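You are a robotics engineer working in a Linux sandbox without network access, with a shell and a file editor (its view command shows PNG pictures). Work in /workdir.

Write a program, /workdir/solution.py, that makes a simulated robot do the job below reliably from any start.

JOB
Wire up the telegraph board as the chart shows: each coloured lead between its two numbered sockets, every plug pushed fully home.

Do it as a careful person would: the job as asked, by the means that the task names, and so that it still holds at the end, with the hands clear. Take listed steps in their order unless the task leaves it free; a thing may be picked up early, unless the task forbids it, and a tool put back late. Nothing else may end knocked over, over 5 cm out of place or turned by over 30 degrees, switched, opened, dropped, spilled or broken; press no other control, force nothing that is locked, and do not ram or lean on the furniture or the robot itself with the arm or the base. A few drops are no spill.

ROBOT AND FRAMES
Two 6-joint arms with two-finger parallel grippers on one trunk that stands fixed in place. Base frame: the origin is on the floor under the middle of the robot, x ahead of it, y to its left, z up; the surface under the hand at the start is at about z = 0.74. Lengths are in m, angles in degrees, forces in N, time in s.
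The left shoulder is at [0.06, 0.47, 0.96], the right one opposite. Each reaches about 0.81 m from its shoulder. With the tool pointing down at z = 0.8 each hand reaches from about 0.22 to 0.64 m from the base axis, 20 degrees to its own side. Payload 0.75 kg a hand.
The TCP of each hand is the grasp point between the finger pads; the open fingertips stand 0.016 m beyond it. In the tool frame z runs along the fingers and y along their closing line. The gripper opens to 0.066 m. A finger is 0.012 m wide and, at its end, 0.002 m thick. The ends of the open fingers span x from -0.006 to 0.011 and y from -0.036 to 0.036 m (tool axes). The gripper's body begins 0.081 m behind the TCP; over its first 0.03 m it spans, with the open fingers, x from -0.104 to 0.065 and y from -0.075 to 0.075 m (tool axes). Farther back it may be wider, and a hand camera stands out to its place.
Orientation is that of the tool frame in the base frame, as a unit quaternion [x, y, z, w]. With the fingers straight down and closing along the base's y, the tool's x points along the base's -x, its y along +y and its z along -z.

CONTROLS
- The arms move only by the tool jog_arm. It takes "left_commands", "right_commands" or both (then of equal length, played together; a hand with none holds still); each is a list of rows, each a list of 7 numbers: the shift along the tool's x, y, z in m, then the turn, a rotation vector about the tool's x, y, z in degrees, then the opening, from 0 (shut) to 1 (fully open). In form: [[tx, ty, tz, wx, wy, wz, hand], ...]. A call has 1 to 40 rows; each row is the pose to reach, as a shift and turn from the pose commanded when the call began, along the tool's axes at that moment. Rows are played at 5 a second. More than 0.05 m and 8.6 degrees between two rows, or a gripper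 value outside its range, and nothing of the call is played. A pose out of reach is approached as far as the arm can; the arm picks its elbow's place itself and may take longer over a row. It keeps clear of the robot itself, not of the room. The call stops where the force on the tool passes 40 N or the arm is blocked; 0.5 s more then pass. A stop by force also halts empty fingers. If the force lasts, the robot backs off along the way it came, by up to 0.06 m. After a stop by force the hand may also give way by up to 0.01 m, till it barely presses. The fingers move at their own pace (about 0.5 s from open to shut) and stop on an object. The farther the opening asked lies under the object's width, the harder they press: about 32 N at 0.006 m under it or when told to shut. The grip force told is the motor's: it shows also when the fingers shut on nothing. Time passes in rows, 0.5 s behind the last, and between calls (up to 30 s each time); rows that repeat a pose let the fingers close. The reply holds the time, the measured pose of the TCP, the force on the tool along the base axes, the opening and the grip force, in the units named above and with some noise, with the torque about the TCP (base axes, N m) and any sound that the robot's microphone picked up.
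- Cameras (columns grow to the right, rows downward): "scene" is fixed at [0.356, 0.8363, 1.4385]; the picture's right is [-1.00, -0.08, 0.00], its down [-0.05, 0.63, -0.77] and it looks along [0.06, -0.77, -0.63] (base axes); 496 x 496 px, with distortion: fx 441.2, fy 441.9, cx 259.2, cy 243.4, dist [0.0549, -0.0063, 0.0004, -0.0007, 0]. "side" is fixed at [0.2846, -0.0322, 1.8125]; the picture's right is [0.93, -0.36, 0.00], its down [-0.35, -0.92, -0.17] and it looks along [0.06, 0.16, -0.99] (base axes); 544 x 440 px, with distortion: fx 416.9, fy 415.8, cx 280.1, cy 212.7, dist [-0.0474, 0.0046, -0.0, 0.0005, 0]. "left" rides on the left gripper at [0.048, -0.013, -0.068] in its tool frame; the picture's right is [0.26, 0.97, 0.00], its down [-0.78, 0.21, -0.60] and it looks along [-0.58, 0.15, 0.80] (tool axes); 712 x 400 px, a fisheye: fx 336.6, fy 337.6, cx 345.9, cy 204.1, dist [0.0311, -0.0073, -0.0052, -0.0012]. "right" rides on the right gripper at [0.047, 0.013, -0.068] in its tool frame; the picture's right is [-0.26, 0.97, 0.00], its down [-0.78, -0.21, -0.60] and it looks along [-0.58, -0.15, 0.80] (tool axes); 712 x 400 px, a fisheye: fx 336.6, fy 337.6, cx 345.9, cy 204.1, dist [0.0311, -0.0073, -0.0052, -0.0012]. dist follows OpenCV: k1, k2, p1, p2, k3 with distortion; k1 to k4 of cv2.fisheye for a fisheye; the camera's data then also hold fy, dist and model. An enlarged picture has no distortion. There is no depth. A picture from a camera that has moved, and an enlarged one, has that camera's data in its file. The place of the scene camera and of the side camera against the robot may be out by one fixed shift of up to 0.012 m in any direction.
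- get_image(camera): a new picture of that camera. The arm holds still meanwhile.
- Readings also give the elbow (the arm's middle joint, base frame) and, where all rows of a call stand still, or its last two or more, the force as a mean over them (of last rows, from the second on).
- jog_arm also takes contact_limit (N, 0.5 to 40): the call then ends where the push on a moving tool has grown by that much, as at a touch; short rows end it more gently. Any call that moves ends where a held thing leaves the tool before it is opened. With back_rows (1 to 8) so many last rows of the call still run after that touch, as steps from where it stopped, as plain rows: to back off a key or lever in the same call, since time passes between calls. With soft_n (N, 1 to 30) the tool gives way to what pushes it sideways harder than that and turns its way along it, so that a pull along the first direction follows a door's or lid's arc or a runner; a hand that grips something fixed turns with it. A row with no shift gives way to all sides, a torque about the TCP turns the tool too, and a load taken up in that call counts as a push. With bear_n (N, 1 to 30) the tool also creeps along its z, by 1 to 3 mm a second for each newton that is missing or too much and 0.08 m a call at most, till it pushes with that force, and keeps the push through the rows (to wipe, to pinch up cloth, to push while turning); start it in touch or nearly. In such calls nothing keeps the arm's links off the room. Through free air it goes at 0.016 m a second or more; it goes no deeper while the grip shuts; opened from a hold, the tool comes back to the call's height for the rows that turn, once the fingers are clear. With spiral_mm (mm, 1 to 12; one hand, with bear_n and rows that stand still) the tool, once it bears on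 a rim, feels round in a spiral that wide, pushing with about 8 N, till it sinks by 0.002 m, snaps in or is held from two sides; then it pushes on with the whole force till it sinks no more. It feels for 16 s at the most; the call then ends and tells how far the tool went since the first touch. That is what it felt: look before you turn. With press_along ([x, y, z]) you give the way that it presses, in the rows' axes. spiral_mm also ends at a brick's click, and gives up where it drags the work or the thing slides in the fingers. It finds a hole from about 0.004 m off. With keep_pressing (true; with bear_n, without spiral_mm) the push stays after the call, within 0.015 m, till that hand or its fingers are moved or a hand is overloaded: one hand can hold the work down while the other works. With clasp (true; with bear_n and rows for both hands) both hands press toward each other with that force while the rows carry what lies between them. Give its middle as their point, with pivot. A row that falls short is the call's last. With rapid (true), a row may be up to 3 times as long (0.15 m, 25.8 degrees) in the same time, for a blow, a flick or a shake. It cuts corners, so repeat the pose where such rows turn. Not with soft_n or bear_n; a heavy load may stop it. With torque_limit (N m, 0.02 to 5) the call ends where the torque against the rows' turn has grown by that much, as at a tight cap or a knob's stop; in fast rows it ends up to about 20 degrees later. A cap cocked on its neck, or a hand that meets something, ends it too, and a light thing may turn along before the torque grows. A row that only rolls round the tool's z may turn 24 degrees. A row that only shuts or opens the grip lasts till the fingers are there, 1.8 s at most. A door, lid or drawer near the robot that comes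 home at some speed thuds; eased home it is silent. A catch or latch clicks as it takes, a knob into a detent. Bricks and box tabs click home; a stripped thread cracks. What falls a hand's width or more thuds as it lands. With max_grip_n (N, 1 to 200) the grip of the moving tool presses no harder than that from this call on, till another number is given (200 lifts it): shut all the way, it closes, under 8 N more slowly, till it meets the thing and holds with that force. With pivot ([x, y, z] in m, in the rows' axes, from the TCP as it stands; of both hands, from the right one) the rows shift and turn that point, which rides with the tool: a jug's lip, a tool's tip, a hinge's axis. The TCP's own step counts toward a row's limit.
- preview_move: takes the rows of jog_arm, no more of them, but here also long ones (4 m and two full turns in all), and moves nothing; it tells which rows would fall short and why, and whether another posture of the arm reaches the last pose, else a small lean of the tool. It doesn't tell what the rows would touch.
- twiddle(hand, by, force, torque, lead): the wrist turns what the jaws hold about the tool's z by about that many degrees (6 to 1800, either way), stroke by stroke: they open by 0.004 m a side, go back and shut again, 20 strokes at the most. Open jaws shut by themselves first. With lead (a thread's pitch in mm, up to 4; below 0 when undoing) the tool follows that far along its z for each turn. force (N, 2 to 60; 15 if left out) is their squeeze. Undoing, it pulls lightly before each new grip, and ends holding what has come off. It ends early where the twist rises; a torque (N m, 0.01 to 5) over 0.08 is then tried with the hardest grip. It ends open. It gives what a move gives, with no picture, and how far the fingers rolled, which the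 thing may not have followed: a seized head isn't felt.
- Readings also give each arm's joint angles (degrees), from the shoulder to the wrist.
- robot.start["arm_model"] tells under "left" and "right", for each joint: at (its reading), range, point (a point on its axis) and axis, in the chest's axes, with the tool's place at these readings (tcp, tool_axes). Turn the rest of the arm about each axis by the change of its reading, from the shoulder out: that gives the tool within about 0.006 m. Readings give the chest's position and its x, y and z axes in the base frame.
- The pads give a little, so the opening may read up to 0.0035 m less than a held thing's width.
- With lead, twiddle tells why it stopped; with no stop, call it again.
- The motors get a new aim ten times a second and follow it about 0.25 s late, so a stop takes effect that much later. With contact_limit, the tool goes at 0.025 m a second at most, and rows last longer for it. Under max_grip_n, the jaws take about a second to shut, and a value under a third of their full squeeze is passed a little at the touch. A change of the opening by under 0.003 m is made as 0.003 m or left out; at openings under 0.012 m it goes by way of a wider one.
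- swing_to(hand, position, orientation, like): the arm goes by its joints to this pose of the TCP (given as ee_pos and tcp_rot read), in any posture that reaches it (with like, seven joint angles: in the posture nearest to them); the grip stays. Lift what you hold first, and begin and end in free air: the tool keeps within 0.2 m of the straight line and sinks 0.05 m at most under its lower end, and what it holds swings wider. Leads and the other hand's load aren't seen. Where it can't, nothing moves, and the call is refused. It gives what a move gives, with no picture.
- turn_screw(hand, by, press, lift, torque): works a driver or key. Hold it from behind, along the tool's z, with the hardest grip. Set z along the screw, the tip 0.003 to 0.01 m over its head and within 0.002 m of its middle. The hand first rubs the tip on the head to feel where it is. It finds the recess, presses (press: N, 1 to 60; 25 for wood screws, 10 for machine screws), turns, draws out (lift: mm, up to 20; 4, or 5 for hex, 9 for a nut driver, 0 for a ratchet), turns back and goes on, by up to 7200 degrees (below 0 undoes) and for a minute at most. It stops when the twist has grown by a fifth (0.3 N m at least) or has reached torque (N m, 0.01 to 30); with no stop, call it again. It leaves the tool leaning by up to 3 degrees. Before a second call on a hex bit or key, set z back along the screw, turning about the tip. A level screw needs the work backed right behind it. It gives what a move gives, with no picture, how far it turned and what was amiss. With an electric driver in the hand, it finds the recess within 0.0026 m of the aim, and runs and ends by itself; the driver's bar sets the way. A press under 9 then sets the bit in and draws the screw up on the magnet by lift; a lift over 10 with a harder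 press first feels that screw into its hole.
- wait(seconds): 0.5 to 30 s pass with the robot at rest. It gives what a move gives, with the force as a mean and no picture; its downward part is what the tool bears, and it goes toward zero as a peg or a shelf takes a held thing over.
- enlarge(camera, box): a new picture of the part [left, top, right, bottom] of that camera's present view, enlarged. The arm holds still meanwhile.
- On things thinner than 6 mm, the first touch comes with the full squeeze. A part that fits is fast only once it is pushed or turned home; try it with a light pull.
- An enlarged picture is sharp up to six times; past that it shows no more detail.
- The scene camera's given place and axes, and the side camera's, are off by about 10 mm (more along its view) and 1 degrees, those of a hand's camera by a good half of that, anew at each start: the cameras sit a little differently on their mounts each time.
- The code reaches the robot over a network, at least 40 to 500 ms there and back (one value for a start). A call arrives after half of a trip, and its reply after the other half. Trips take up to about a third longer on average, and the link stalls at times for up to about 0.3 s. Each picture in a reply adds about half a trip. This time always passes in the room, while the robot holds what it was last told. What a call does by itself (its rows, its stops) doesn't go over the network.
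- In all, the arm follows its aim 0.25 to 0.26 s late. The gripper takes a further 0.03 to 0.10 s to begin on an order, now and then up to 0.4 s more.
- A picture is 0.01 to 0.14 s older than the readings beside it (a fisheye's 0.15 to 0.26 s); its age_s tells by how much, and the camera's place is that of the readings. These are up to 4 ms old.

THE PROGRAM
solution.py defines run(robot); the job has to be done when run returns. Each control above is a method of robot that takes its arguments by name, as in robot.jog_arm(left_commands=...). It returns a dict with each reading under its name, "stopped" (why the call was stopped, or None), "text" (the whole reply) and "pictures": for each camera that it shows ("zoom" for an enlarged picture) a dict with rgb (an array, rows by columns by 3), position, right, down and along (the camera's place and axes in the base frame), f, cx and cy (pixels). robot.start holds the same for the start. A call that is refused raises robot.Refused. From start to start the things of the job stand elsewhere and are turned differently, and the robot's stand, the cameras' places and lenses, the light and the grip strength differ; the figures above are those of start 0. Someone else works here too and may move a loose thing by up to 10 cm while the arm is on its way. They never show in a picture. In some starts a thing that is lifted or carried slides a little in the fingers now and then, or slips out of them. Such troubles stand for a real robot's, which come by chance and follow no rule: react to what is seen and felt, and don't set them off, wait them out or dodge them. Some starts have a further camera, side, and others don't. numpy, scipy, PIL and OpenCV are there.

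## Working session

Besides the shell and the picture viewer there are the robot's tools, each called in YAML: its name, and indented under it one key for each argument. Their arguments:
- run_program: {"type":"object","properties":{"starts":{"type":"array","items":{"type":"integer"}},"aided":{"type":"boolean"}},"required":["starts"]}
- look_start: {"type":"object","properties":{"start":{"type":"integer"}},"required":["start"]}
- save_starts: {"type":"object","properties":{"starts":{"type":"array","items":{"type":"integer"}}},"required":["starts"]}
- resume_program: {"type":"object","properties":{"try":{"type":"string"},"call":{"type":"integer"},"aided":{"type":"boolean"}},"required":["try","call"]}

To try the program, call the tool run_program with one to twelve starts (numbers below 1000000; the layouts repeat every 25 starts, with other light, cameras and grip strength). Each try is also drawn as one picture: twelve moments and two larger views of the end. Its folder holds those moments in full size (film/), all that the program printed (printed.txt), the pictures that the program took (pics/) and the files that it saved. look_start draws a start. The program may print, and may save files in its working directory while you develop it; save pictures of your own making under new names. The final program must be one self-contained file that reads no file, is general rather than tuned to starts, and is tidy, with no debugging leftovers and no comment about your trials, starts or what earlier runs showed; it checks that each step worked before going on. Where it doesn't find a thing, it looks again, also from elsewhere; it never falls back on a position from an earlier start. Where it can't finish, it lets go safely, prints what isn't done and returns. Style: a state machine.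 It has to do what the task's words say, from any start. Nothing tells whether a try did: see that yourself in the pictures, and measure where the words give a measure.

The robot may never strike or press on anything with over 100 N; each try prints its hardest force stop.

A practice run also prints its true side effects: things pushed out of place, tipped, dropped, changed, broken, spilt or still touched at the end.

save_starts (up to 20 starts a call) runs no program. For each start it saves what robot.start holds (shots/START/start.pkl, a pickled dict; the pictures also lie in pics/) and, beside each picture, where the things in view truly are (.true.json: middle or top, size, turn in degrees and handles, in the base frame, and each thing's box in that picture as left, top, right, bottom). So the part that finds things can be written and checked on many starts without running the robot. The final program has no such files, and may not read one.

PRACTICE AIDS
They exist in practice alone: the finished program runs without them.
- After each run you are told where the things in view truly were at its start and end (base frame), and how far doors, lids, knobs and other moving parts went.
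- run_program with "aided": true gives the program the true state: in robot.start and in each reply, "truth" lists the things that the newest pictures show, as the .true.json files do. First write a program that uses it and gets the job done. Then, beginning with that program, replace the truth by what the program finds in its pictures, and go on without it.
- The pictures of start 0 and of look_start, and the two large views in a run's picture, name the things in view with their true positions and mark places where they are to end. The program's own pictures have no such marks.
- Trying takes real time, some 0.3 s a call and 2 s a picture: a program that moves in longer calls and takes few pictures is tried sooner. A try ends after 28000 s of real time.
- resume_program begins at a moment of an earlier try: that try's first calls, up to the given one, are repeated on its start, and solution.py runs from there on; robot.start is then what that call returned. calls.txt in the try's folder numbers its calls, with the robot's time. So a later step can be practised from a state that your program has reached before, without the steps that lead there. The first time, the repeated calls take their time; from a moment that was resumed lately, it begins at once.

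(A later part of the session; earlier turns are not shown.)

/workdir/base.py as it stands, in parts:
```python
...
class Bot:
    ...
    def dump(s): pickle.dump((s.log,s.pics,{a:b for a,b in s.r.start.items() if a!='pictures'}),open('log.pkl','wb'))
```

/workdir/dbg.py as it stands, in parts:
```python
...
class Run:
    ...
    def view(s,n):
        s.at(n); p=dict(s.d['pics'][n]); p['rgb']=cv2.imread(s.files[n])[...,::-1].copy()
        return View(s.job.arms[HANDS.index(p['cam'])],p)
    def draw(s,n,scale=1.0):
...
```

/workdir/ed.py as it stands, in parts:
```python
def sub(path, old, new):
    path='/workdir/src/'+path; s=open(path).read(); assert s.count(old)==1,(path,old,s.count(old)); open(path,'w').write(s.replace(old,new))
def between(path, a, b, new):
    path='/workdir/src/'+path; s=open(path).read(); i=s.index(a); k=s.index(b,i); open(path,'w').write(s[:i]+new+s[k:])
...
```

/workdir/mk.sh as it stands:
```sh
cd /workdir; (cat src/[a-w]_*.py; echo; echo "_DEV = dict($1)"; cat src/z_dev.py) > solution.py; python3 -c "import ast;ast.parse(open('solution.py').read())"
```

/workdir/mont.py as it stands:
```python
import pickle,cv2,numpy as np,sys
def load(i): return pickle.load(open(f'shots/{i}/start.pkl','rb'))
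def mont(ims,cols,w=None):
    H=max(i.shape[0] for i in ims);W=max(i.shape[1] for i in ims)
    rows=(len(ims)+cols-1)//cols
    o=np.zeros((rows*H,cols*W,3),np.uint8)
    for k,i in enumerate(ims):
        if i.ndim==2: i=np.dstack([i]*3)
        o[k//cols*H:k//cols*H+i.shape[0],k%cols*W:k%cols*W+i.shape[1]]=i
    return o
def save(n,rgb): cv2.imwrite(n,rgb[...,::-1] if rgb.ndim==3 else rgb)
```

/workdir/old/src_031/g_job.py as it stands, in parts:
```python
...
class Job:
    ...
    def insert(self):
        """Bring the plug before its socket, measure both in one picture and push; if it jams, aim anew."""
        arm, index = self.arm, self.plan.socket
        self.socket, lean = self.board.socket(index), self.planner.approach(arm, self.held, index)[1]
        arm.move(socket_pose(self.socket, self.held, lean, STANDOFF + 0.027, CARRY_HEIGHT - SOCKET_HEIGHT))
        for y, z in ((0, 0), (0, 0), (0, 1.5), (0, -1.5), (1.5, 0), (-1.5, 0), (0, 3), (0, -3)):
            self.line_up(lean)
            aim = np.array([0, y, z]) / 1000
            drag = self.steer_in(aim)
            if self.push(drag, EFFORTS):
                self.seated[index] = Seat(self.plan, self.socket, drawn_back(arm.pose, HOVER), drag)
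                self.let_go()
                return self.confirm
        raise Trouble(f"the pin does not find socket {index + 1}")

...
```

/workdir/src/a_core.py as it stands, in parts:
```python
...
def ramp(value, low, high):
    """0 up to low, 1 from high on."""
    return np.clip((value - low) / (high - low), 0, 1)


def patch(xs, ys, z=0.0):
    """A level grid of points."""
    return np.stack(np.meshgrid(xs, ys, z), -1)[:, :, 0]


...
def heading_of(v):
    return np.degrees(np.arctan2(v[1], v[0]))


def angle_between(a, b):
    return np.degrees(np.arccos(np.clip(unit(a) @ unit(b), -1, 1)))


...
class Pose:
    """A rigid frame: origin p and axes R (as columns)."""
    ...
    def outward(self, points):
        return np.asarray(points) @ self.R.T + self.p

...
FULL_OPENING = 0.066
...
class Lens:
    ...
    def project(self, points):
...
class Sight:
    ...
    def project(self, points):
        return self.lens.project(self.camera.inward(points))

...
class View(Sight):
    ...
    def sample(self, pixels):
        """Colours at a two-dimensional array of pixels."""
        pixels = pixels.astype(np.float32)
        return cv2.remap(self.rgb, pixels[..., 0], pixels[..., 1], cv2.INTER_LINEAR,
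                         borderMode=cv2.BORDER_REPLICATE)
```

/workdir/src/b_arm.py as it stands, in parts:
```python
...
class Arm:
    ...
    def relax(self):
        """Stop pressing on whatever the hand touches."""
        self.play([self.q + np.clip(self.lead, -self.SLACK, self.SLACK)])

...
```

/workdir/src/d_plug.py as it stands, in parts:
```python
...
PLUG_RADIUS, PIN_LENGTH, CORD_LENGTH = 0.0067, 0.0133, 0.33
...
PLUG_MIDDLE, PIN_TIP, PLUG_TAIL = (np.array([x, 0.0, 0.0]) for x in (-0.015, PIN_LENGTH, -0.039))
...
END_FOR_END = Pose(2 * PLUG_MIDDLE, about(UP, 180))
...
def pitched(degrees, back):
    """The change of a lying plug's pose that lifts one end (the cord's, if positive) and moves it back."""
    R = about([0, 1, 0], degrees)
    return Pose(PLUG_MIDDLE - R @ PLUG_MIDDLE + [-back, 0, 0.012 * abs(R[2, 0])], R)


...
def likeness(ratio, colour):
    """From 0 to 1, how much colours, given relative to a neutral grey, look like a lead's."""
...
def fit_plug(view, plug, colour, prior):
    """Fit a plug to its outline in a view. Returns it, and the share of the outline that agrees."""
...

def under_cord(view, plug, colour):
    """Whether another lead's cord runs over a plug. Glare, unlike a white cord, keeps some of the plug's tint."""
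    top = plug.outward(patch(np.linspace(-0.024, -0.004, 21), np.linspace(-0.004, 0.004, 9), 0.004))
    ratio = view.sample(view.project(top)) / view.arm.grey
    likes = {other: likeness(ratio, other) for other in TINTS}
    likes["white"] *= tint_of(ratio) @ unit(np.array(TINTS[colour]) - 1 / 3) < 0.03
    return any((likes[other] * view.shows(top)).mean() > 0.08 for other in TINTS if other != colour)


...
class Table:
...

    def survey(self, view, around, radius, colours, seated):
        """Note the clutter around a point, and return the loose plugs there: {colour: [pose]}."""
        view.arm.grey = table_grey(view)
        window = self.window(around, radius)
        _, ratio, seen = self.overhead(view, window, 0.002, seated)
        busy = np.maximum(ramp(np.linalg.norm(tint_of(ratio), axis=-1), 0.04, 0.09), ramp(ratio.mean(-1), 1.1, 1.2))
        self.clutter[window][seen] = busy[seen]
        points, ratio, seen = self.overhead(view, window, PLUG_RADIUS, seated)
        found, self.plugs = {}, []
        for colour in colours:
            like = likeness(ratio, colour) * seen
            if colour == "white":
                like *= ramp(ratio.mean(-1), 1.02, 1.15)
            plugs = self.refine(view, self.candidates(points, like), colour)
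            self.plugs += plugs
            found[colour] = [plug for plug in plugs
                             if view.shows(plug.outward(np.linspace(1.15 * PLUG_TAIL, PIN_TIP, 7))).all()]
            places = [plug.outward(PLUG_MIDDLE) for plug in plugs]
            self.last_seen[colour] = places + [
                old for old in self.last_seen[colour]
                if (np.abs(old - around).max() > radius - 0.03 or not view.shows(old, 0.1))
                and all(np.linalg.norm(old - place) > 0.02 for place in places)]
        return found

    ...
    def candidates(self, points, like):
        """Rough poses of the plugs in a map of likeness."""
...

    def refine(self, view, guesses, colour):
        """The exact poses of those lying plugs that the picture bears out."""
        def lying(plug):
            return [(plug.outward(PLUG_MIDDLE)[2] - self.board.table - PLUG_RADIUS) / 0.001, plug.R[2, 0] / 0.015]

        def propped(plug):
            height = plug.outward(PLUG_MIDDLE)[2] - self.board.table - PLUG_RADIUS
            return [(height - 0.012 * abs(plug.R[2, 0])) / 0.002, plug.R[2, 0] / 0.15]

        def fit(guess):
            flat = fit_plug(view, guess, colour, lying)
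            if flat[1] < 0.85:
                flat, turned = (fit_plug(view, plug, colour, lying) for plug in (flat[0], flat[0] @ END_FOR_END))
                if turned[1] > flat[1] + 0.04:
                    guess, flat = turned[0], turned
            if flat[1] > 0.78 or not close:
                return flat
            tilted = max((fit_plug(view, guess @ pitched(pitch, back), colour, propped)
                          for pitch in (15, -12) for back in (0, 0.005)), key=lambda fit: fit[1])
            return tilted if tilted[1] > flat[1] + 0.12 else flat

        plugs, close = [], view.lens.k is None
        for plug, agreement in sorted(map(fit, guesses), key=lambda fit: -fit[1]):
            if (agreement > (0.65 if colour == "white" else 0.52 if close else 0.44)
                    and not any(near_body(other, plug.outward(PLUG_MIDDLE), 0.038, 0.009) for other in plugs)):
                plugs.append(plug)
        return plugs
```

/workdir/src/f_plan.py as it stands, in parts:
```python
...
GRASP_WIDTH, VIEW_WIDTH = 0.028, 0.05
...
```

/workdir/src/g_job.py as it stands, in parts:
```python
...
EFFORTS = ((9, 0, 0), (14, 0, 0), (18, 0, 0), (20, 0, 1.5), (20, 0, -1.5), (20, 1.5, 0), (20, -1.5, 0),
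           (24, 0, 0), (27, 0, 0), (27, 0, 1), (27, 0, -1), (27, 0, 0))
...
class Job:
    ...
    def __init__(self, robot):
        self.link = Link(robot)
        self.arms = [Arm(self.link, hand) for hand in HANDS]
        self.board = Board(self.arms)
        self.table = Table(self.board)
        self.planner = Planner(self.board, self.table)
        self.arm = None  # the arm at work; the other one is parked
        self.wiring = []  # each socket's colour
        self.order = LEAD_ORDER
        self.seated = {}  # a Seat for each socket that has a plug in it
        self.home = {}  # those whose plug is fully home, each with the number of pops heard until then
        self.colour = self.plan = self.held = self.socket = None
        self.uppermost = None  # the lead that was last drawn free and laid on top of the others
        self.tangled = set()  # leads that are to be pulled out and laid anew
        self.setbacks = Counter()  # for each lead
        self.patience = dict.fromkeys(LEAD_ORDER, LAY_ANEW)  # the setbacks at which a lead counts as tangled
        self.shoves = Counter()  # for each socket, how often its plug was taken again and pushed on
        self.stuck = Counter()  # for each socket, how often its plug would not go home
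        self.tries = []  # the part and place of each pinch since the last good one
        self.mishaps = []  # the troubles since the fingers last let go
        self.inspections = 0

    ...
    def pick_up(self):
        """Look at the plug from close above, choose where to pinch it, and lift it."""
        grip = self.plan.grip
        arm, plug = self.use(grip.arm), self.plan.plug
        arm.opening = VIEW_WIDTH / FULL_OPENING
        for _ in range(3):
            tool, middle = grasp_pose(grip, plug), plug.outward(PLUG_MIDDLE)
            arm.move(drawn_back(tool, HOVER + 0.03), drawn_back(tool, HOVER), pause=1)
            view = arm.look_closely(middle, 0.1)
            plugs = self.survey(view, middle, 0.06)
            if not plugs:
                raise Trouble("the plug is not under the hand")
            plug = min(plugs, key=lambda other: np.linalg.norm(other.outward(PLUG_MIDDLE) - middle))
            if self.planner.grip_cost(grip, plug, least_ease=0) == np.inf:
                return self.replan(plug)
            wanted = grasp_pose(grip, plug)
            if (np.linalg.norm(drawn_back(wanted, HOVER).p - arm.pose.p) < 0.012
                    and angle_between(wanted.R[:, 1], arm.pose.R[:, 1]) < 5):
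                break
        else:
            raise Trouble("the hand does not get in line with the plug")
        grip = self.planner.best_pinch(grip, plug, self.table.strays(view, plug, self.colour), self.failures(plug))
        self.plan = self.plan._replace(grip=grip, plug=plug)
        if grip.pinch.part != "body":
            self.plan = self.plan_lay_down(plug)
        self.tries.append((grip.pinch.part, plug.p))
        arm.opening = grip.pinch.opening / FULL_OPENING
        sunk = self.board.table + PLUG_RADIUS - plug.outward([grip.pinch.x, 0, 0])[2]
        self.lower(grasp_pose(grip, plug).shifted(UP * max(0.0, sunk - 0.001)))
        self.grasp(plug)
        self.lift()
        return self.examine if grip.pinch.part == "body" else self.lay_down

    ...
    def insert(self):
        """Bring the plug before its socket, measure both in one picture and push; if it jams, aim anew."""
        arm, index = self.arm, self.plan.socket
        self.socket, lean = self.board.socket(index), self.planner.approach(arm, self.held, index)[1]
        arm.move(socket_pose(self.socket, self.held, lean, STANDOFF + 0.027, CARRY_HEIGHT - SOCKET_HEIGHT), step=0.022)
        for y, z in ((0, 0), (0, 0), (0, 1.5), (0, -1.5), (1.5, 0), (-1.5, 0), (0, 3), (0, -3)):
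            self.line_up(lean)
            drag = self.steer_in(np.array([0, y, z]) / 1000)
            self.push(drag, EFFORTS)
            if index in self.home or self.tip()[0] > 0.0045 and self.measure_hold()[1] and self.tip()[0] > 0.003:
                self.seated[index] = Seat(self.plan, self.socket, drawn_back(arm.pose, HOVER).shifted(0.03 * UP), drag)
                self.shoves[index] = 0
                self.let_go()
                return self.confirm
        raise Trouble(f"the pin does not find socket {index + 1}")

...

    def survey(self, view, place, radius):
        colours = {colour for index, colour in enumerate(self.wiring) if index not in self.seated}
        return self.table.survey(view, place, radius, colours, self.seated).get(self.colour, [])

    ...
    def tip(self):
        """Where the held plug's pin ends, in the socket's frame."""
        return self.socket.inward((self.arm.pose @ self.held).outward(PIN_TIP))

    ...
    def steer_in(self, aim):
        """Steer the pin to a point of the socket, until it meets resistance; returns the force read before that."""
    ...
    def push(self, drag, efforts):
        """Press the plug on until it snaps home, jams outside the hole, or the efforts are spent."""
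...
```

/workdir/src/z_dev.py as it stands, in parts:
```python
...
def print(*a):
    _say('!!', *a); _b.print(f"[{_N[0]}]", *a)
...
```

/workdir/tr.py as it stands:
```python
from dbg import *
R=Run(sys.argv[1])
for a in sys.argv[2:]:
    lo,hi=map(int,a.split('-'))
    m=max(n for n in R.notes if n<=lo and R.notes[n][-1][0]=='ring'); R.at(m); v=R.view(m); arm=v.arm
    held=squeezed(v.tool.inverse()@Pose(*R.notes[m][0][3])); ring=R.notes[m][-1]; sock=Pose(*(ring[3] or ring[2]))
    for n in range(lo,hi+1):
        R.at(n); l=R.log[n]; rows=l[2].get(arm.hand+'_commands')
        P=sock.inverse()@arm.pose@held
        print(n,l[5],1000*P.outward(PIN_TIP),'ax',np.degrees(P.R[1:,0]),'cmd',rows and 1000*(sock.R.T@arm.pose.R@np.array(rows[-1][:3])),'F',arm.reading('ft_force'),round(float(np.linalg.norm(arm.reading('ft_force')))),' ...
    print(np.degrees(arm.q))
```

```bash
cd /workdir && cat > /tmp/e.py <<'EOF'
import sys; sys.path.insert(0,'/workdir')
from ed import *
sub(D, '''def under_cord(view, plug, colour):''', '''def backward(view, plug, colour):
    """From 0 to 1, how much more of a lead's colour shows where a plug's pin should be than where its cord should."""
    ends = plug.outward(patch([0.008, 0.011, 0.014, -0.036, -0.039, -0.042], np.linspace(-0.001, 0.001, 3)))
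    ratio = view.sample(view.project(ends)) / view.arm.grey
    like = likeness(ratio, colour) * (ramp(ratio.mean(-1), 1.02, 1.15) if colour == "white" else 1)
    return max(0.0, like[:, :3].mean() - like[:, 3:].mean())


def under_cord(view, plug, colour):''')
sub(D, '''    def survey(self, view, around, radius, colours, seated):
        """Note the clutter around a point, and return the loose plugs there: {colour: [pose]}."""''',
'''    def survey(self, view, around, radius, colours, seated, known):
        """Note the clutter around a point, and return the loose plugs there, {colour: [pose]}, the known ones too."""''')
sub(D, 'self.refine(view, self.candidates(points, like), colour)', 'self.refine(view, self.candidates(points, like), known.get(colour, []), colour)')
between(D, '    def refine(self, view, guesses, colour):', '            if (agreement > (0.65', '''    def refine(self, view, guesses, known, colour):
        """The exact poses of those lying plugs that the picture bears out; in doubt, the known ones stand."""
        def lying(plug):
            return [(plug.outward(PLUG_MIDDLE)[2] - self.board.table - PLUG_RADIUS) / 0.001, plug.R[2, 0] / 0.015]

        def propped(plug):
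            height = plug.outward(PLUG_MIDDLE)[2] - self.board.table - PLUG_RADIUS
            return [(height - 0.012 * abs(plug.R[2, 0])) / 0.002, plug.R[2, 0] / 0.15]

        def fit(guess, prior, bonus=0.0):
            plug, agreement = fit_plug(view, guess, colour, prior)
            return plug, agreement + bonus - 0.2 * backward(view, plug, colour)

        def search(guess):
            flat = fit(guess, lying)
            if flat[1] < 0.85:
                flat, turned = fit(flat[0], lying), fit(flat[0] @ END_FOR_END, lying)
                if turned[1] > flat[1] + 0.04:
                    guess, flat = turned[0], turned
            if flat[1] > 0.85 or not close:
                return flat
            tilted = max((fit(guess @ pitched(pitch, back), propped) for pitch in (15, -12) for back in (0, 0.005)),
                         key=lambda fit: fit[1])
            return tilted if tilted[1] > flat[1] + 0.12 else flat

        plugs, close = [], view.lens.k is None
        fits = [*map(search, guesses), *(fit(plug, *way) for plug in known for way in ((lying, 0.1), (propped, 0)))]
        for plug, agreement in sorted(fits, key=lambda fit: -fit[1]):
''')
sub(G, '''    def survey(self, view, place, radius):
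''', '''    def survey(self, view, place, radius, *known):
''')
sub(G, 'colours, self.seated).get(self.colour, [])', 'colours, self.seated, {self.colour: known}).get(self.colour, [])')
sub(G, 'plugs = self.survey(view, middle, 0.06)', 'plugs = self.survey(view, middle, 0.06, plug)')
EOF
python3 /tmp/e.py && tail -40 src/d_plug.py && cat ed.py
cat > t66.py <<'EOF'
from dbg import *
import dbg
from multiprocessing import Pool
OLD={}
exec(''.join(open(f).read() for f in sorted(glob.glob('/workdir/old/src_034/[a-w]_*.py'))),OLD)
def one(name):
    R=Run(name); out=[]; keys=sorted(R.d['snap'])
    for a,b in zip(keys,keys[1:]):
        st,d=R.d['snap'][a]
        if st!='pick_up': continue
        plug=Pose(*d['plan'][1]); oplug=plug; colour=d['colour']
        for n in [n for n in R.files if a<n<=b and R.log[n][5]=='pick_up']:
            v=R.view(n); j=R.job; mid=plug.outward(PLUG_MIDDLE)
            def near(ps): return min(ps,key=lambda o:np.linalg.norm(o.outward(PLUG_MIDDLE)-mid)) if ps else None
            new=near(j.table.survey(v,mid,0.06,{colour},j.seated,{colour:[plug]})[colour])
            T=OLD['Table'](j.board); old=near(T.survey(v,mid,0.06,{colour},j.seated)[colour])
            out.append((name,n,colour,R.d['snap'][b][0],*[p and (p.p,p.R) for p in (plug,old,new)]))
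            plug=new or plug
    return out
def s(p): 
    if not p: return 'None'
    P=Pose(*p); return f"{(1000*P.outward(PLUG_MIDDLE)).round()} h{heading_of(P.R[:,0]):.0f} p{np.degrees(np.arcsin(P.R[2,0])):.0f}"
if __name__=='__main__':
    names=[os.path.basename(d) for a in sys.argv[1:] for d in sorted(glob.glob(f'runs/{a}*'))]
    rows=sum(Pool().map(one,names,1),[]); pickle.dump(rows,open('t66.pkl','wb')); print(len(rows))
    for r in rows:
        o,n=r[5:7]
        if not o or not n or np.linalg.norm(Pose(*o).outward(PLUG_MIDDLE)-Pose(*n).outward(PLUG_MIDDLE))>0.0015 or angle_between(o[1][:,0],n[1][:,0])>4:
            print(r[0][2:3]+r[0][9:],*r[1:4],'|',s(r[4]),'|',s(o),'|',s(n))
EOF
time python3 t66.py 034 031
```

```text
        score, poses = scores.max(0) * thick[part], []
        while score.max() > 0.62 and len(poses) < 4:
            cell = np.unravel_index(score.argmax(), score.shape)
            R = about(UP, list(self.templates)[scores[:, cell[0], cell[1]].argmax()])
            poses.append(Pose(points[part][cell] - R @ PLUG_MIDDLE, R))
            score[near_body(poses[-1], points[part], 0.028, 0.009)] = 0
        return poses

    def refine(self, view, guesses, known, colour):
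        """The exact poses of those lying plugs that the picture bears out; in doubt, the known ones stand."""
        def lying(plug):
            return [(plug.outward(PLUG_MIDDLE)[2] - self.board.table - PLUG_RADIUS) / 0.001, plug.R[2, 0] / 0.015]

        def propped(plug):
            height = plug.outward(PLUG_MIDDLE)[2] - self.board.table - PLUG_RADIUS
            return [(height - 0.012 * abs(plug.R[2, 0])) / 0.002, plug.R[2, 0] / 0.15]

        def fit(guess, prior, bonus=0.0):
            plug, agreement = fit_plug(view, guess, colour, prior)
            return plug, agreement + bonus - 0.2 * backward(view, plug, colour)

        def search(guess):
            flat = fit(guess, lying)
            if flat[1] < 0.85:
                flat, turned = fit(flat[0], lying), fit(flat[0] @ END_FOR_END, lying)
                if turned[1] > flat[1] + 0.04:
                    guess, flat = turned[0], turned
            if flat[1] > 0.85 or not close:
                return flat
            tilted = max((fit(guess @ pitched(pitch, back), propped) for pitch in (15, -12) for back in (0, 0.005)),
                         key=lambda fit: fit[1])
            return tilted if tilted[1] > flat[1] + 0.12 else flat

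        plugs, close = [], view.lens.k is None
        fits = [*map(search, guesses), *(fit(plug, *way) for plug in known for way in ((lying, 0.1), (propped, 0)))]
        for plug, agreement in sorted(fits, key=lambda fit: -fit[1]):
            if (agreement > (0.65 if colour == "white" else 0.52 if close else 0.44)
                    and not any(near_body(other, plug.outward(PLUG_MIDDLE), 0.038, 0.009) for other in plugs)):
                plugs.append(plug)
        return plugs
def sub(path, old, new):
    path='/workdir/src/'+path; s=open(path).read(); assert s.count(old)==1,(path,old,s.count(old)); open(path,'w').write(s.replace(old,new))
def between(path, a, b, new):
    path='/workdir/src/'+path; s=open(path).read(); i=s.index(a); k=s.index(b,i); open(path,'w').write(s[:i]+new+s[k:])
A,B,C,D,F,G,Z='a_core.py b_arm.py c_board.py d_plug.py f_plan.py g_job.py z_dev.py'.split()
287
4102 206 green recover | [397. -23. 745.] h10 p-0 | None | None
4102 213 green recover | [372. -23. 745.] h-6 p0 | [371. -23. 753.] h176 p-20 | [370. -23. 753.] h-5 p20
4102 216 green recover | [370. -23. 753.] h-5 p20 | None | None
4102 225 green recover | [370. -22. 752.] h-5 p19 | [384. -24. 753.] h-10 p-13 | [372. -22. 754.] h-5 p16
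4102 227 green recover | [372. -22. 754.] h-5 p16 | [368. -23. 752.] h176 p-20 | [368. -22. 754.] h-5 p17
4102 236 green recover | [370. -23. 752.] h-4 p20 | [377. -23. 755.] h-9 p-7 | [372. -23. 754.] h-5 p15
4102 289 blue recover | [399.  17. 750.] h42 p-15 | [401.  18. 744.] h43 p-0 | [399.  17. 750.] h42 p-15
4102 298 blue examine | [399.  17. 750.] h42 p-15 | [401.  19. 744.] h43 p-0 | [399.  17. 751.] h42 p-15
4110 206 green lay_down | [ 415. -243.  749.] h-57 p0 | [ 415. -244.  750.] h-58 p0 | [ 414. -242.  751.] h-58 p5
4110 259 blue pick_up | [ 487. -179.  748.] h30 p-0 | [ 492. -176.  748.] h-153 p15 | [ 487. -178.  748.] h30 p-0
4110 263 blue recover | [ 487. -178.  748.] h31 p-0 | [ 491. -176.  748.] h-154 p16 | [ 487. -178.  748.] h30 p-0
4110 270 blue pick_up | [ 487. -179.  748.] h31 p-0 | [ 491. -176.  749.] h-153 p16 | [ 487. -178.  748.] h30 p-0
4110 274 blue pick_up | [ 487. -178.  748.] h31 p-0 | [ 490. -176.  750.] h26 p-16 | [ 487. -178.  748.] h30 p-0
4110 302 yellow recover | [431. 405. 748.] h-31 p-0 | [431. 405. 749.] h148 p-1 | [431. 405. 749.] h-31 p0
4110 306 yellow recover | [431. 404. 748.] h-31 p0 | [433. 404. 750.] h149 p3 | [432. 405. 749.] h-31 p-0
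4110 313 yellow recover | [432. 405. 748.] h-31 p-0 | [432. 405. 749.] h149 p1 | [432. 405. 749.] h-31 p-0
4110 317 yellow recover | [431. 404. 749.] h-31 p0 | [431. 405. 749.] h148 p-1 | [431. 405. 749.] h-31 p0
4110 324 yellow recover | [432. 405. 748.] h-32 p-0 | None | [431. 405. 749.] h-31 p-0
4110 331 yellow recover | [431. 405. 748.] h-31 p-0 | [432. 404. 750.] h149 p2 | [432. 405. 749.] h-31 p0
4110 336 yellow recover | [432. 404. 749.] h-31 p0 | None | [431. 405. 749.] h-31 p0
4110 495 yellow recover | [432. 405. 748.] h-32 p-0 | [432. 405. 749.] h148 p-0 | [432. 405. 749.] h-31 p0
4110 500 yellow recover | [431. 404. 749.] h-31 p0 | [432. 405. 749.] h148 p-0 | [432. 405. 749.] h-32 p0
4110 670 blue examine | [419.  47. 748.] h75 p-0 | [419.  50. 747.] h73 p-0 | [418.  48. 751.] h73 p-9
4111 424 yellow pick_up | [415.  75. 746.] h-48 p-0 | [414.  74. 751.] h139 p15 | [413.  74. 751.] h-41 p-15
4124 411 yellow examine | [439. -12. 747.] h-58 p-0 | [439. -15. 747.] h-55 p-0 | [436. -11. 751.] h-55 p-8
165 189 green examine | [403. -52. 749.] h-27 p-11 | [404. -54. 746.] h-24 p-0 | [403. -52. 749.] h-27 p-11
167 157 green examine | [396. -48. 746.] h-31 p0 | [398. -50. 747.] h-33 p0 | [397. -49. 747.] h-32 p7
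169 478 red examine | [412. 360. 748.] h58 p-0 | [413. 363. 747.] h52 p-0 | [412. 359. 751.] h54 p-9
169 480 red examine | [412. 359. 751.] h54 p-9 | [413. 362. 747.] h53 p-0 | [412. 360. 751.] h54 p-9
170 92 white examine | [403. 169. 744.] h-47 p-0 | [404. 166. 743.] h-45 p-0 | [402. 168. 748.] h-44 p-8
189 91 white examine | [338. 443. 743.] h8 p-0 | [340. 446. 742.] h5 p-0 | [337. 444. 747.] h7 p-9
real	5m12.693s
user	10m14.954s
sys	0m1.726s
```

```bash
cd /workdir && awk -F'[][]' '$2>=575 && $2<=700' runs/034_start110/out.txt | cut -c1-190; echo; awk -F'[][]' '$2>=505 && $2<=555' runs/034_start117/out.txt | cut -c1-190; python3 tr.py 034_start117 515-531 | cut -c1-200
```

```text
[577]   grasp ('body', np.float64(-0.0145)) w 0.0118 off [ 4.  -0.7 12. ] plug dz 0.6 open 27.7
[579]   hold [ 4.5 11.7] p28.0 -> [ 4.4 11.9] p28.9 ag 1.00/1
[582]   hold [ 4.4 11.9] p28.9 -> [ 4.6 11.6] p28.9 ag 1.00/1
[600]   push 7 IN snap n 7 10 ring [ 0.   0.2 -0.2] entry [-1.6 -0.2 -0.2] idle 7.0 1.4/12 3.1/13 4.4/5 5.4/12 6.9/20 9.0/16 9.5/22 9.6/27 9.8/21 12.0/14 12.0/24 
[604]   gap 7 1.1 . ag 1.0 ring [-0.  -0.1 -0.3]
[614]   push 7 IN SILENT n 0 3 ring [-0.  -0.1 -0.3] entry [12.3  0.2  0.1] idle 7.0 12.3/14 12.5/20 13.7/25 
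[618]   gap 7 -0.2 . ag 1.0 ring [-0.  -0.2 -0.4]
[618] pull_out
[621]   gap 9 -0.2 . ag 1.0 ring [ 0.  -0.3  0.8]
[634] HEARD pop
[636]   pulled 13.4/4 13.3/-4 13.1/-13 12.3/-16 4.3/-13 -37.0/-1
[636] draw_free
[645]   hold [ 0.5 12.4] p21.7 -> [-0.  13.2] p15.8 ag 1.00/1
[647]   hold [-0.  13.2] p15.8 -> [-0.4 13.9] p13.9 ag 1.00/1
[661]   push 9 IN snap n 7 6 ring [ 0.  -0.2 -0.1] entry [ 0.6  0.3 -0.1] idle 8.0 3.9/12 5.0/9 8.6/9 9.1/17 10.2/24 13.5/14 15.1/18 
[665]   gap 9 -0.2 . ag 1.0 ring [ 0.  -0.4  0.1]
[667] pick_up blue l (18, -10, 0) [419.  47. 748.] h75 -> 6 cost 2.2
[677]   grasp ('body', np.float64(-0.0145)) w 0.012 off [ 3.4  0.3 14.5] plug dz -1.0 open 18.8
[679]   hold [ 3.1 15. ] p18.3 -> [ 6. 12.] p23.5 ag 0.98/1
[683]   hold [ 6. 12.] p23.5 -> [ 6.8 10.5] p25.5 ag 1.00/1

[512]   grasp ('body', np.float64(-0.0145)) w 0.0117 off [ 2.8 -1.2 11.8] plug dz 0.3 open 27.3
[514]   hold [ 2.8 11.9] p22.1 -> [ 2.7 11.8] p22.9 ag 0.94/1
[520]   hold [ 2.7 11.8] p22.9 -> [ 2.7 11.6] p23.2 ag 1.00/1
[528]   push 2 JAM SILENT n 3 4 ring [ 0.  -0.1  0.1] entry [0.7 0.8 9.9] idle 1.0 -2.3/6 0.7/8 0.8/8 0.9/12 0.9/22 
[530]   hold [ 2.7 11.6] p23.2 -> [ 2.8 11.5] p23.4 ag 0.99/1
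[549]   push 2 IN snap n 11 7 ring [0. 0. 0.] entry [-0.4  0.4  2.3] idle 5.0 4.3/11 6.9/6 8.0/12 8.8/14 9.6/17 12.7/15 14.6/20 14.8/27 
[553]   gap 2 -0.5 . ag 1.0 ring [ 0.  -0.1  0.2]
[553] inspect
[555]   gap 1 0.1 . ag 1.0 ring [0.  0.5 0.3]
515 move [-49.4 218.6  35.4] ax [ 0.4 -0.7] cmd [ 78.5 -34.   -1.1] F [-4.1, 0.8, 1.2] 4 T [0.16, 0.15, 0.01] 0.0117 
516 move [-23.5 217.2  -4.4] ax [-0.1 -0.5] cmd [ 25.2  -0.2 -40.9] F [-5.7, 1.1, 2.4] 6 T [-0.09, -0.19, -0.1] 0.0117 
517 settle [-25.  218.7  -5.1] ax [-0.3 -1. ] cmd [1.  0.4 4. ] F [-3.6, 1.7, -1.9] 4 T [-0.18, -0.19, -0.01] 0.0117 
518 settle [-23.9 219.7  -4.1] ax [ 0.4 -0.9] cmd [ 2.3 -1.2  4.4] F [0.2, -0.1, -3.4] 3 T [0.07, 0.04, -0.04] 0.0117 
519 settle [-23.5 219.9  -3.9] ax [-0.  -0.9] cmd [ 1.2 -1.7  3.5] F [0.7, 0.1, -4.6] 5 T [-0.02, -0.01, 0.07] 0.0117 
520 measure_hold [-23.5 219.9  -3.9] ax [-0.  -0.9] cmd None F [0.7, 0.1, -4.6] 5 T [-0.02, -0.01, 0.07] 0.0117 
521 nudge [-16.3 217.    1.5] ax [ 0.1 -0.1] cmd [ 5.7 -1.8  2. ] F [0.2, 0.1, -2.8] 3 T [-0.02, 0.0, 0.02] 0.0117 
522 nudge [ -9.7 215.4   6.1] ax [-0.1  0.8] cmd [ 5.5  0.2 -1.2] F [-3.7, 0.5, -1.4] 4 T [-0.1, -0.23, -0.07] 0.0117 
523 nudge [ -4.8 215.6   7.6] ax [-0.2  0.6] cmd [ 3.2  1.  -2.7] F [-6.5, 2.1, 0.7] 7 T [-0.08, -0.2, -0.06] 0.0117 
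524 nudge [ -1.8 218.6   9.6] ax [0.3 0.2] cmd [5.3 3.5 4.3] F [-8.5, 1.2, 1.2] 9 T [-0.06, -0.2, -0.11] 0.0117 
525 nudge [ -1.8 218.8   9.5] ax [0.1 0. ] cmd [3.7 1.4 3.6] F [-7.8, 0.3, 0.0] 8 T [0.04, -0.03, -0.05] 0.0117 
526 nudge [ -1.7 219.    9.8] ax [-0.1 -0.1] cmd [6.8 1.  5.8] F [-12.3, 1.3, -1.1] 12 T [0.11, 0.26, -0.01] 0.0117 
527 nudge [ -1.7 219.   10.1] ax [ 0.3 -0.2] cmd [6.4 3.4 4.6] F [-21.5, 1.2, 0.1] 22 T [-0.06, 0.42, 0.04] 0.0117 
528 relax [ -1.8 218.9  10. ] ax [ 0.1 -0.2] cmd [-17.5  -7.9  -7.6] F [-1.5, -1.4, 1.0] 2 T [-0.01, 0.07, 0.07] 0.0117 
529 move [-22.4 218.3   0.6] ax [-0.1 -0.1] cmd [-23.    2.3 -16.5] F [-5.9, 1.8, 1.7] 6 T [-0.11, -0.17, -0.11] 0.0117 
530 measure_hold [-22.4 218.3   0.6] ax [-0.1 -0.1] cmd None F [-5.9, 1.8, 1.7] 6 T [-0.11, -0.17, -0.11] 0.0117 
531 nudge [-16.7 218.8   0.5] ax [-0.1 -0.1] cmd [ 6.  -0.6 -0.6] F [-5.5, 2.1, 2.0] 6 T [-0.1, -0.16, -0.09] 0.0117 
[ 19.1  26.1 114.3 -22.8  18.6  44.3]
```

```bash
cd /workdir && awk -F'[][]' '$2>=400 && $2<=495' runs/034_start110/out.txt | cut -c1-150; python3 - <<'EOF'
import sys; sys.path.insert(0,'/workdir')
from dbg import *
R=Run('034_start110')
ns=[n for n in R.files if 440<n<=487 and R.log[n][5]=='look_at']
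print(ns)
for n in ns:
    print(n,[(c,(1000*Pose(*r).outward(PLUG_MIDDLE)).round()[:2].tolist(),round(heading_of(r[1][:,0])),round(ag,2)) for k,c,g,r,ag in R.notes.get(n,[]) if c=='blue'])
save('/workdir/v/s.png',mont([R.draw(n,0.7) for n in ns[:9]],3))
EOF
```

```text
[408]   push 2 IN snap n 7 5 ring [ 0.  -0.5  0.1] entry [-1.3  0.5  0.2] idle 6.0 6.7/8 7.6/10 8.6/13 10.2/16 13.6/14 13.9/23 
[412]   gap 2 -0.4 . ag 0.98 ring [-0.  0.  0.]
[417] pick_up blue r (22, 0, 0) [ 442. -152.  748.] h-33 -> 9 cost 0.0
[426]   grasp ('body', np.float64(-0.0145)) w 0.0118 off [ 4.1  0.3 11.1] plug dz 0.5 open 27.9
[428]   hold [ 4.4 10.8] p22.3 -> [ 4.3 11. ] p22.7 ag 0.90/1
[428] draw_free
[437]   hold [ 4.3 11. ] p22.7 -> [ 4.3 11.1] p22.3 ag 1.00/1
[453]   push 9 IN snap n 9 6 ring [ 0.   0.5 -0.2] entry [-1.4  0.1 -0.8] idle 7.0 4.2/12 4.9/11 7.7/15 9.1/14 10.2/20 14.0/15 15.2/27 
[457]   gap 9 -0.1 . ag 1.0 ring [ 0.  -0.1  0.6]
[487] !! find_plug: no blue plug was found within reach
[487] recover
[493] pick_up yellow l (18, 0, 0) [432. 405. 748.] h-32 -> 4 cost 0.7
[459, 462, 465, 467, 470, 472, 475, 477, 480, 483, 485, 487]
459 [('blue', [440.0, -98.0], 163, np.float64(0.27)), ('blue', [440.0, -98.0], 163, np.float64(0.31)), ('blue', [438.0, -98.0], -6, np.float64(0.29)), ('blue', [446.0, -90.0], -169, np.float64(0.27)), ('blue', [446.0, -90.0], -169, np.float64(0.27)), ('blue', [447.0, -89.0], 9, np.float64(0.16)), ('blue', [469.0, -71.0], -30, np.float64(0.28)), ('blue', [469.0, -71.0], -31, np.float64(0.25)), ('blue', [468.0, -70.0], 150, np.float64(0.14)), ('blue', [452.0, -58.0], 2, np.float64(0.13)), ('blue', [460.0, -58.0], 3, np.float64(0.12)), ('blue', [451.0, -57.0], 168, np.float64(0.22))]
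462 []
465 [('blue', [438.0, -84.0], -146, np.float64(0.38)), ('blue', [438.0, -84.0], -146, np.float64(0.38)), ('blue', [440.0, -82.0], 32, np.float64(0.35)), ('blue', [464.0, -50.0], -19, np.float64(0.31)), ('blue', [465.0, -50.0], -20, np.float64(0.28)), ('blue', [465.0, -50.0], 159, np.float64(0.23)), ('blue', [466.0, -75.0], 15, np.float64(0.16)), ('blue', [466.0, -75.0], 10, np.float64(0.15)), ('blue', [468.0, -74.0], -167, np.float64(0.13)), ('blue', [454.0, -90.0], 1, np.float64(0.08)), ('blue', [460.0, -92.0], 0, np.float64(0.09)), ('blue', [458.0, -90.0], 169, np.float64(0.21))]
467 [('blue', [469.0, -130.0], 149, np.float64(0.31)), ('blue', [469.0, -130.0], 149, np.float64(0.33)), ('blue', [468.0, -129.0], -31, np.float64(0.23)), ('blue', [496.0, -149.0], -169, np.float64(0.26)), ('blue', [493.0, -148.0], -167, np.float64(0.21)), ('blue', [498.0, -147.0], 18, np.float64(0.39)), ('blue', [458.0, -98.0], -5, np.float64(0.09)), ('blue', [459.0, -100.0], -22, np.float64(0.27)), ('blue', [454.0, -98.0], 161, np.float64(0.21)), ('blue', [510.0, -139.0], 49, np.float64(0.24)), ('blue', [510.0, -138.0], 50, np.float64(0.27)), ('blue', [509.0, -139.0], -138, np.float64(0.18))]
470 []
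472 []
475 [('blue', [473.0, -85.0], -149, np.float64(0.33)), ('blue', [473.0, -85.0], -149, np.float64(0.33)), ('blue', [471.0, -86.0], 26, np.float64(0.17)), ('blue', [516.0, -77.0], 5, np.float64(0.32)), ('blue', [516.0, -77.0], 5, np.float64(0.31)), ('blue', [514.0, -76.0], -176, np.float64(0.21)), ('blue', [458.0, -88.0], 176, np.float64(0.17)), ('blue', [458.0, -89.0], 169, np.float64(0.38)), ('blue', [458.0, -89.0], -12, np.float64(0.36)), ('blue', [516.0, -47.0], 0, np.float64(0.35)), ('blue', [516.0, -47.0], -1, np.float64(0.32)), ('blue', [518.0, -47.0], 179, np.float64(0.29))]
477 [('blue', [436.0, -45.0], -135, np.float64(0.3)), ('blue', [436.0, -45.0], -133, np.float64(0.31)), ('blue', [435.0, -47.0], 48, np.float64(0.16)), ('blue', [432.0, -39.0], 84, np.float64(0.15)), ('blue', [432.0, -39.0], 85, np.float64(0.16)), ('blue', [433.0, -44.0], -113, np.float64(0.32))]
480 []
483 [('blue', [497.0, -115.0], 141, np.float64(0.07)), ('blue', [485.0, -105.0], 138, np.float64(0.21)), ('blue', [492.0, -115.0], -68, np.float64(0.23))]
485 []
487 []
```

View /workdir/v/s.png

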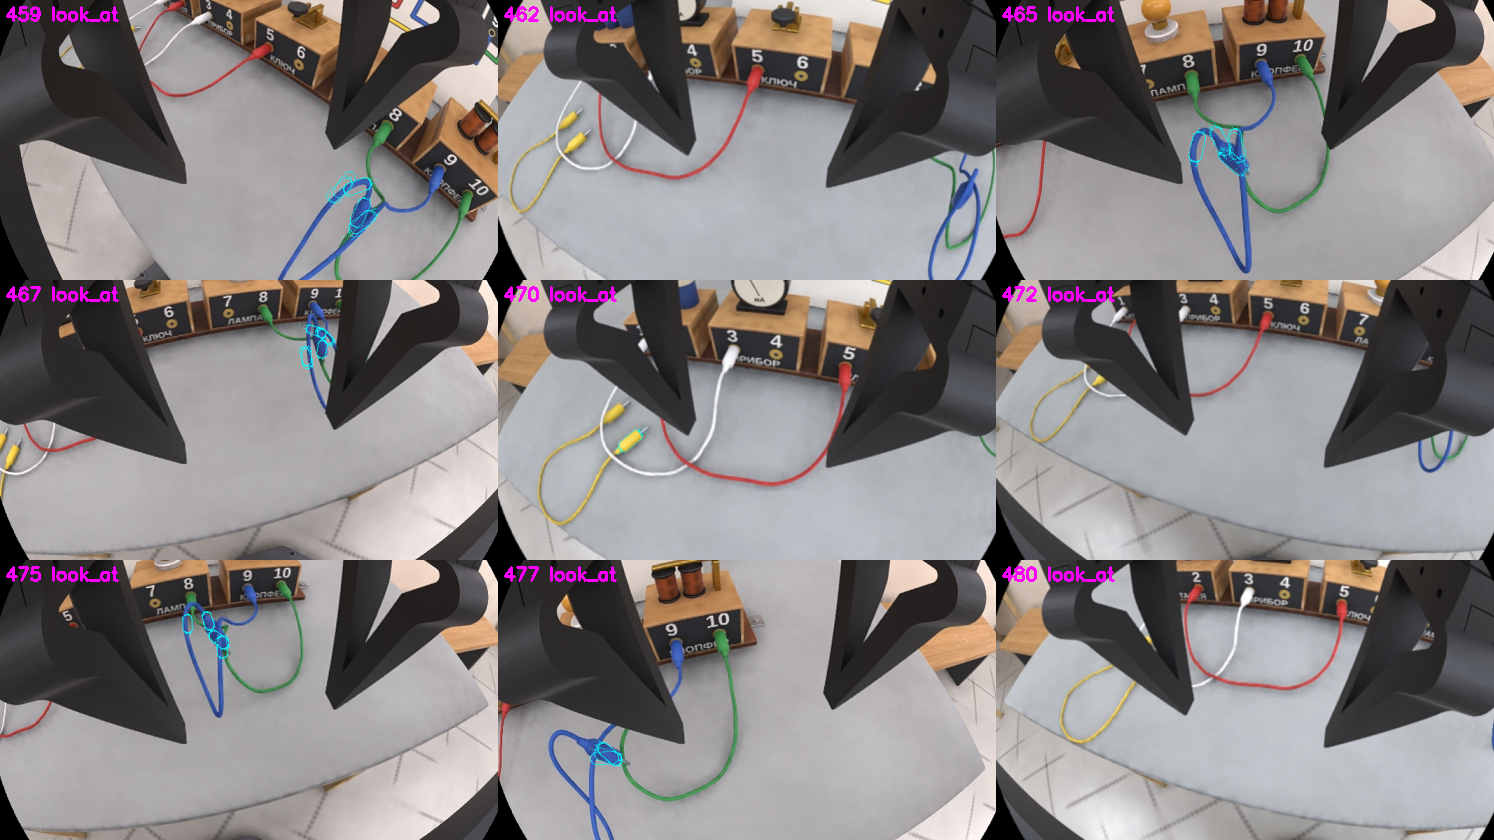

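```bash
cd /workdir && cat > /tmp/e.py <<'EOF'
import sys; sys.path.insert(0,'/workdir')
from ed import *
sub(G, '''        arm.opening = VIEW_WIDTH / FULL_OPENING
        for _ in range(3):
            tool, middle''', '''        arm.opening = VIEW_WIDTH / FULL_OPENING
        self.tries.append((None, plug.p))
        for _ in range(3):
            tool, middle''')
sub(G, '        self.tries.append((grip.pinch.part, plug.p))\n', '        self.tries[-1] = grip.pinch.part, plug.p\n')
sub(G, "# the part and place of each pinch since the last good one", "# the part pinched, if any, and the place of each pick-up since the last good one")
sub(G, '''            drag = self.steer_in(np.array([0, y, z]) / 1000)
            self.push(drag, EFFORTS)
''', '''            aim = np.array([0, y, z]) / 1000
            drag = self.steer_in(aim)
            if self.tip()[0] < 0.003 and np.linalg.norm((self.tip() - aim)[1:]) > 0.005:
                arm.relax()
                continue
            self.push(drag, EFFORTS)
''')
EOF
python3 /tmp/e.py && sh mk.sh "most=1400, film=2" && cp -r src old/src_035
```

```text
(no output)
```

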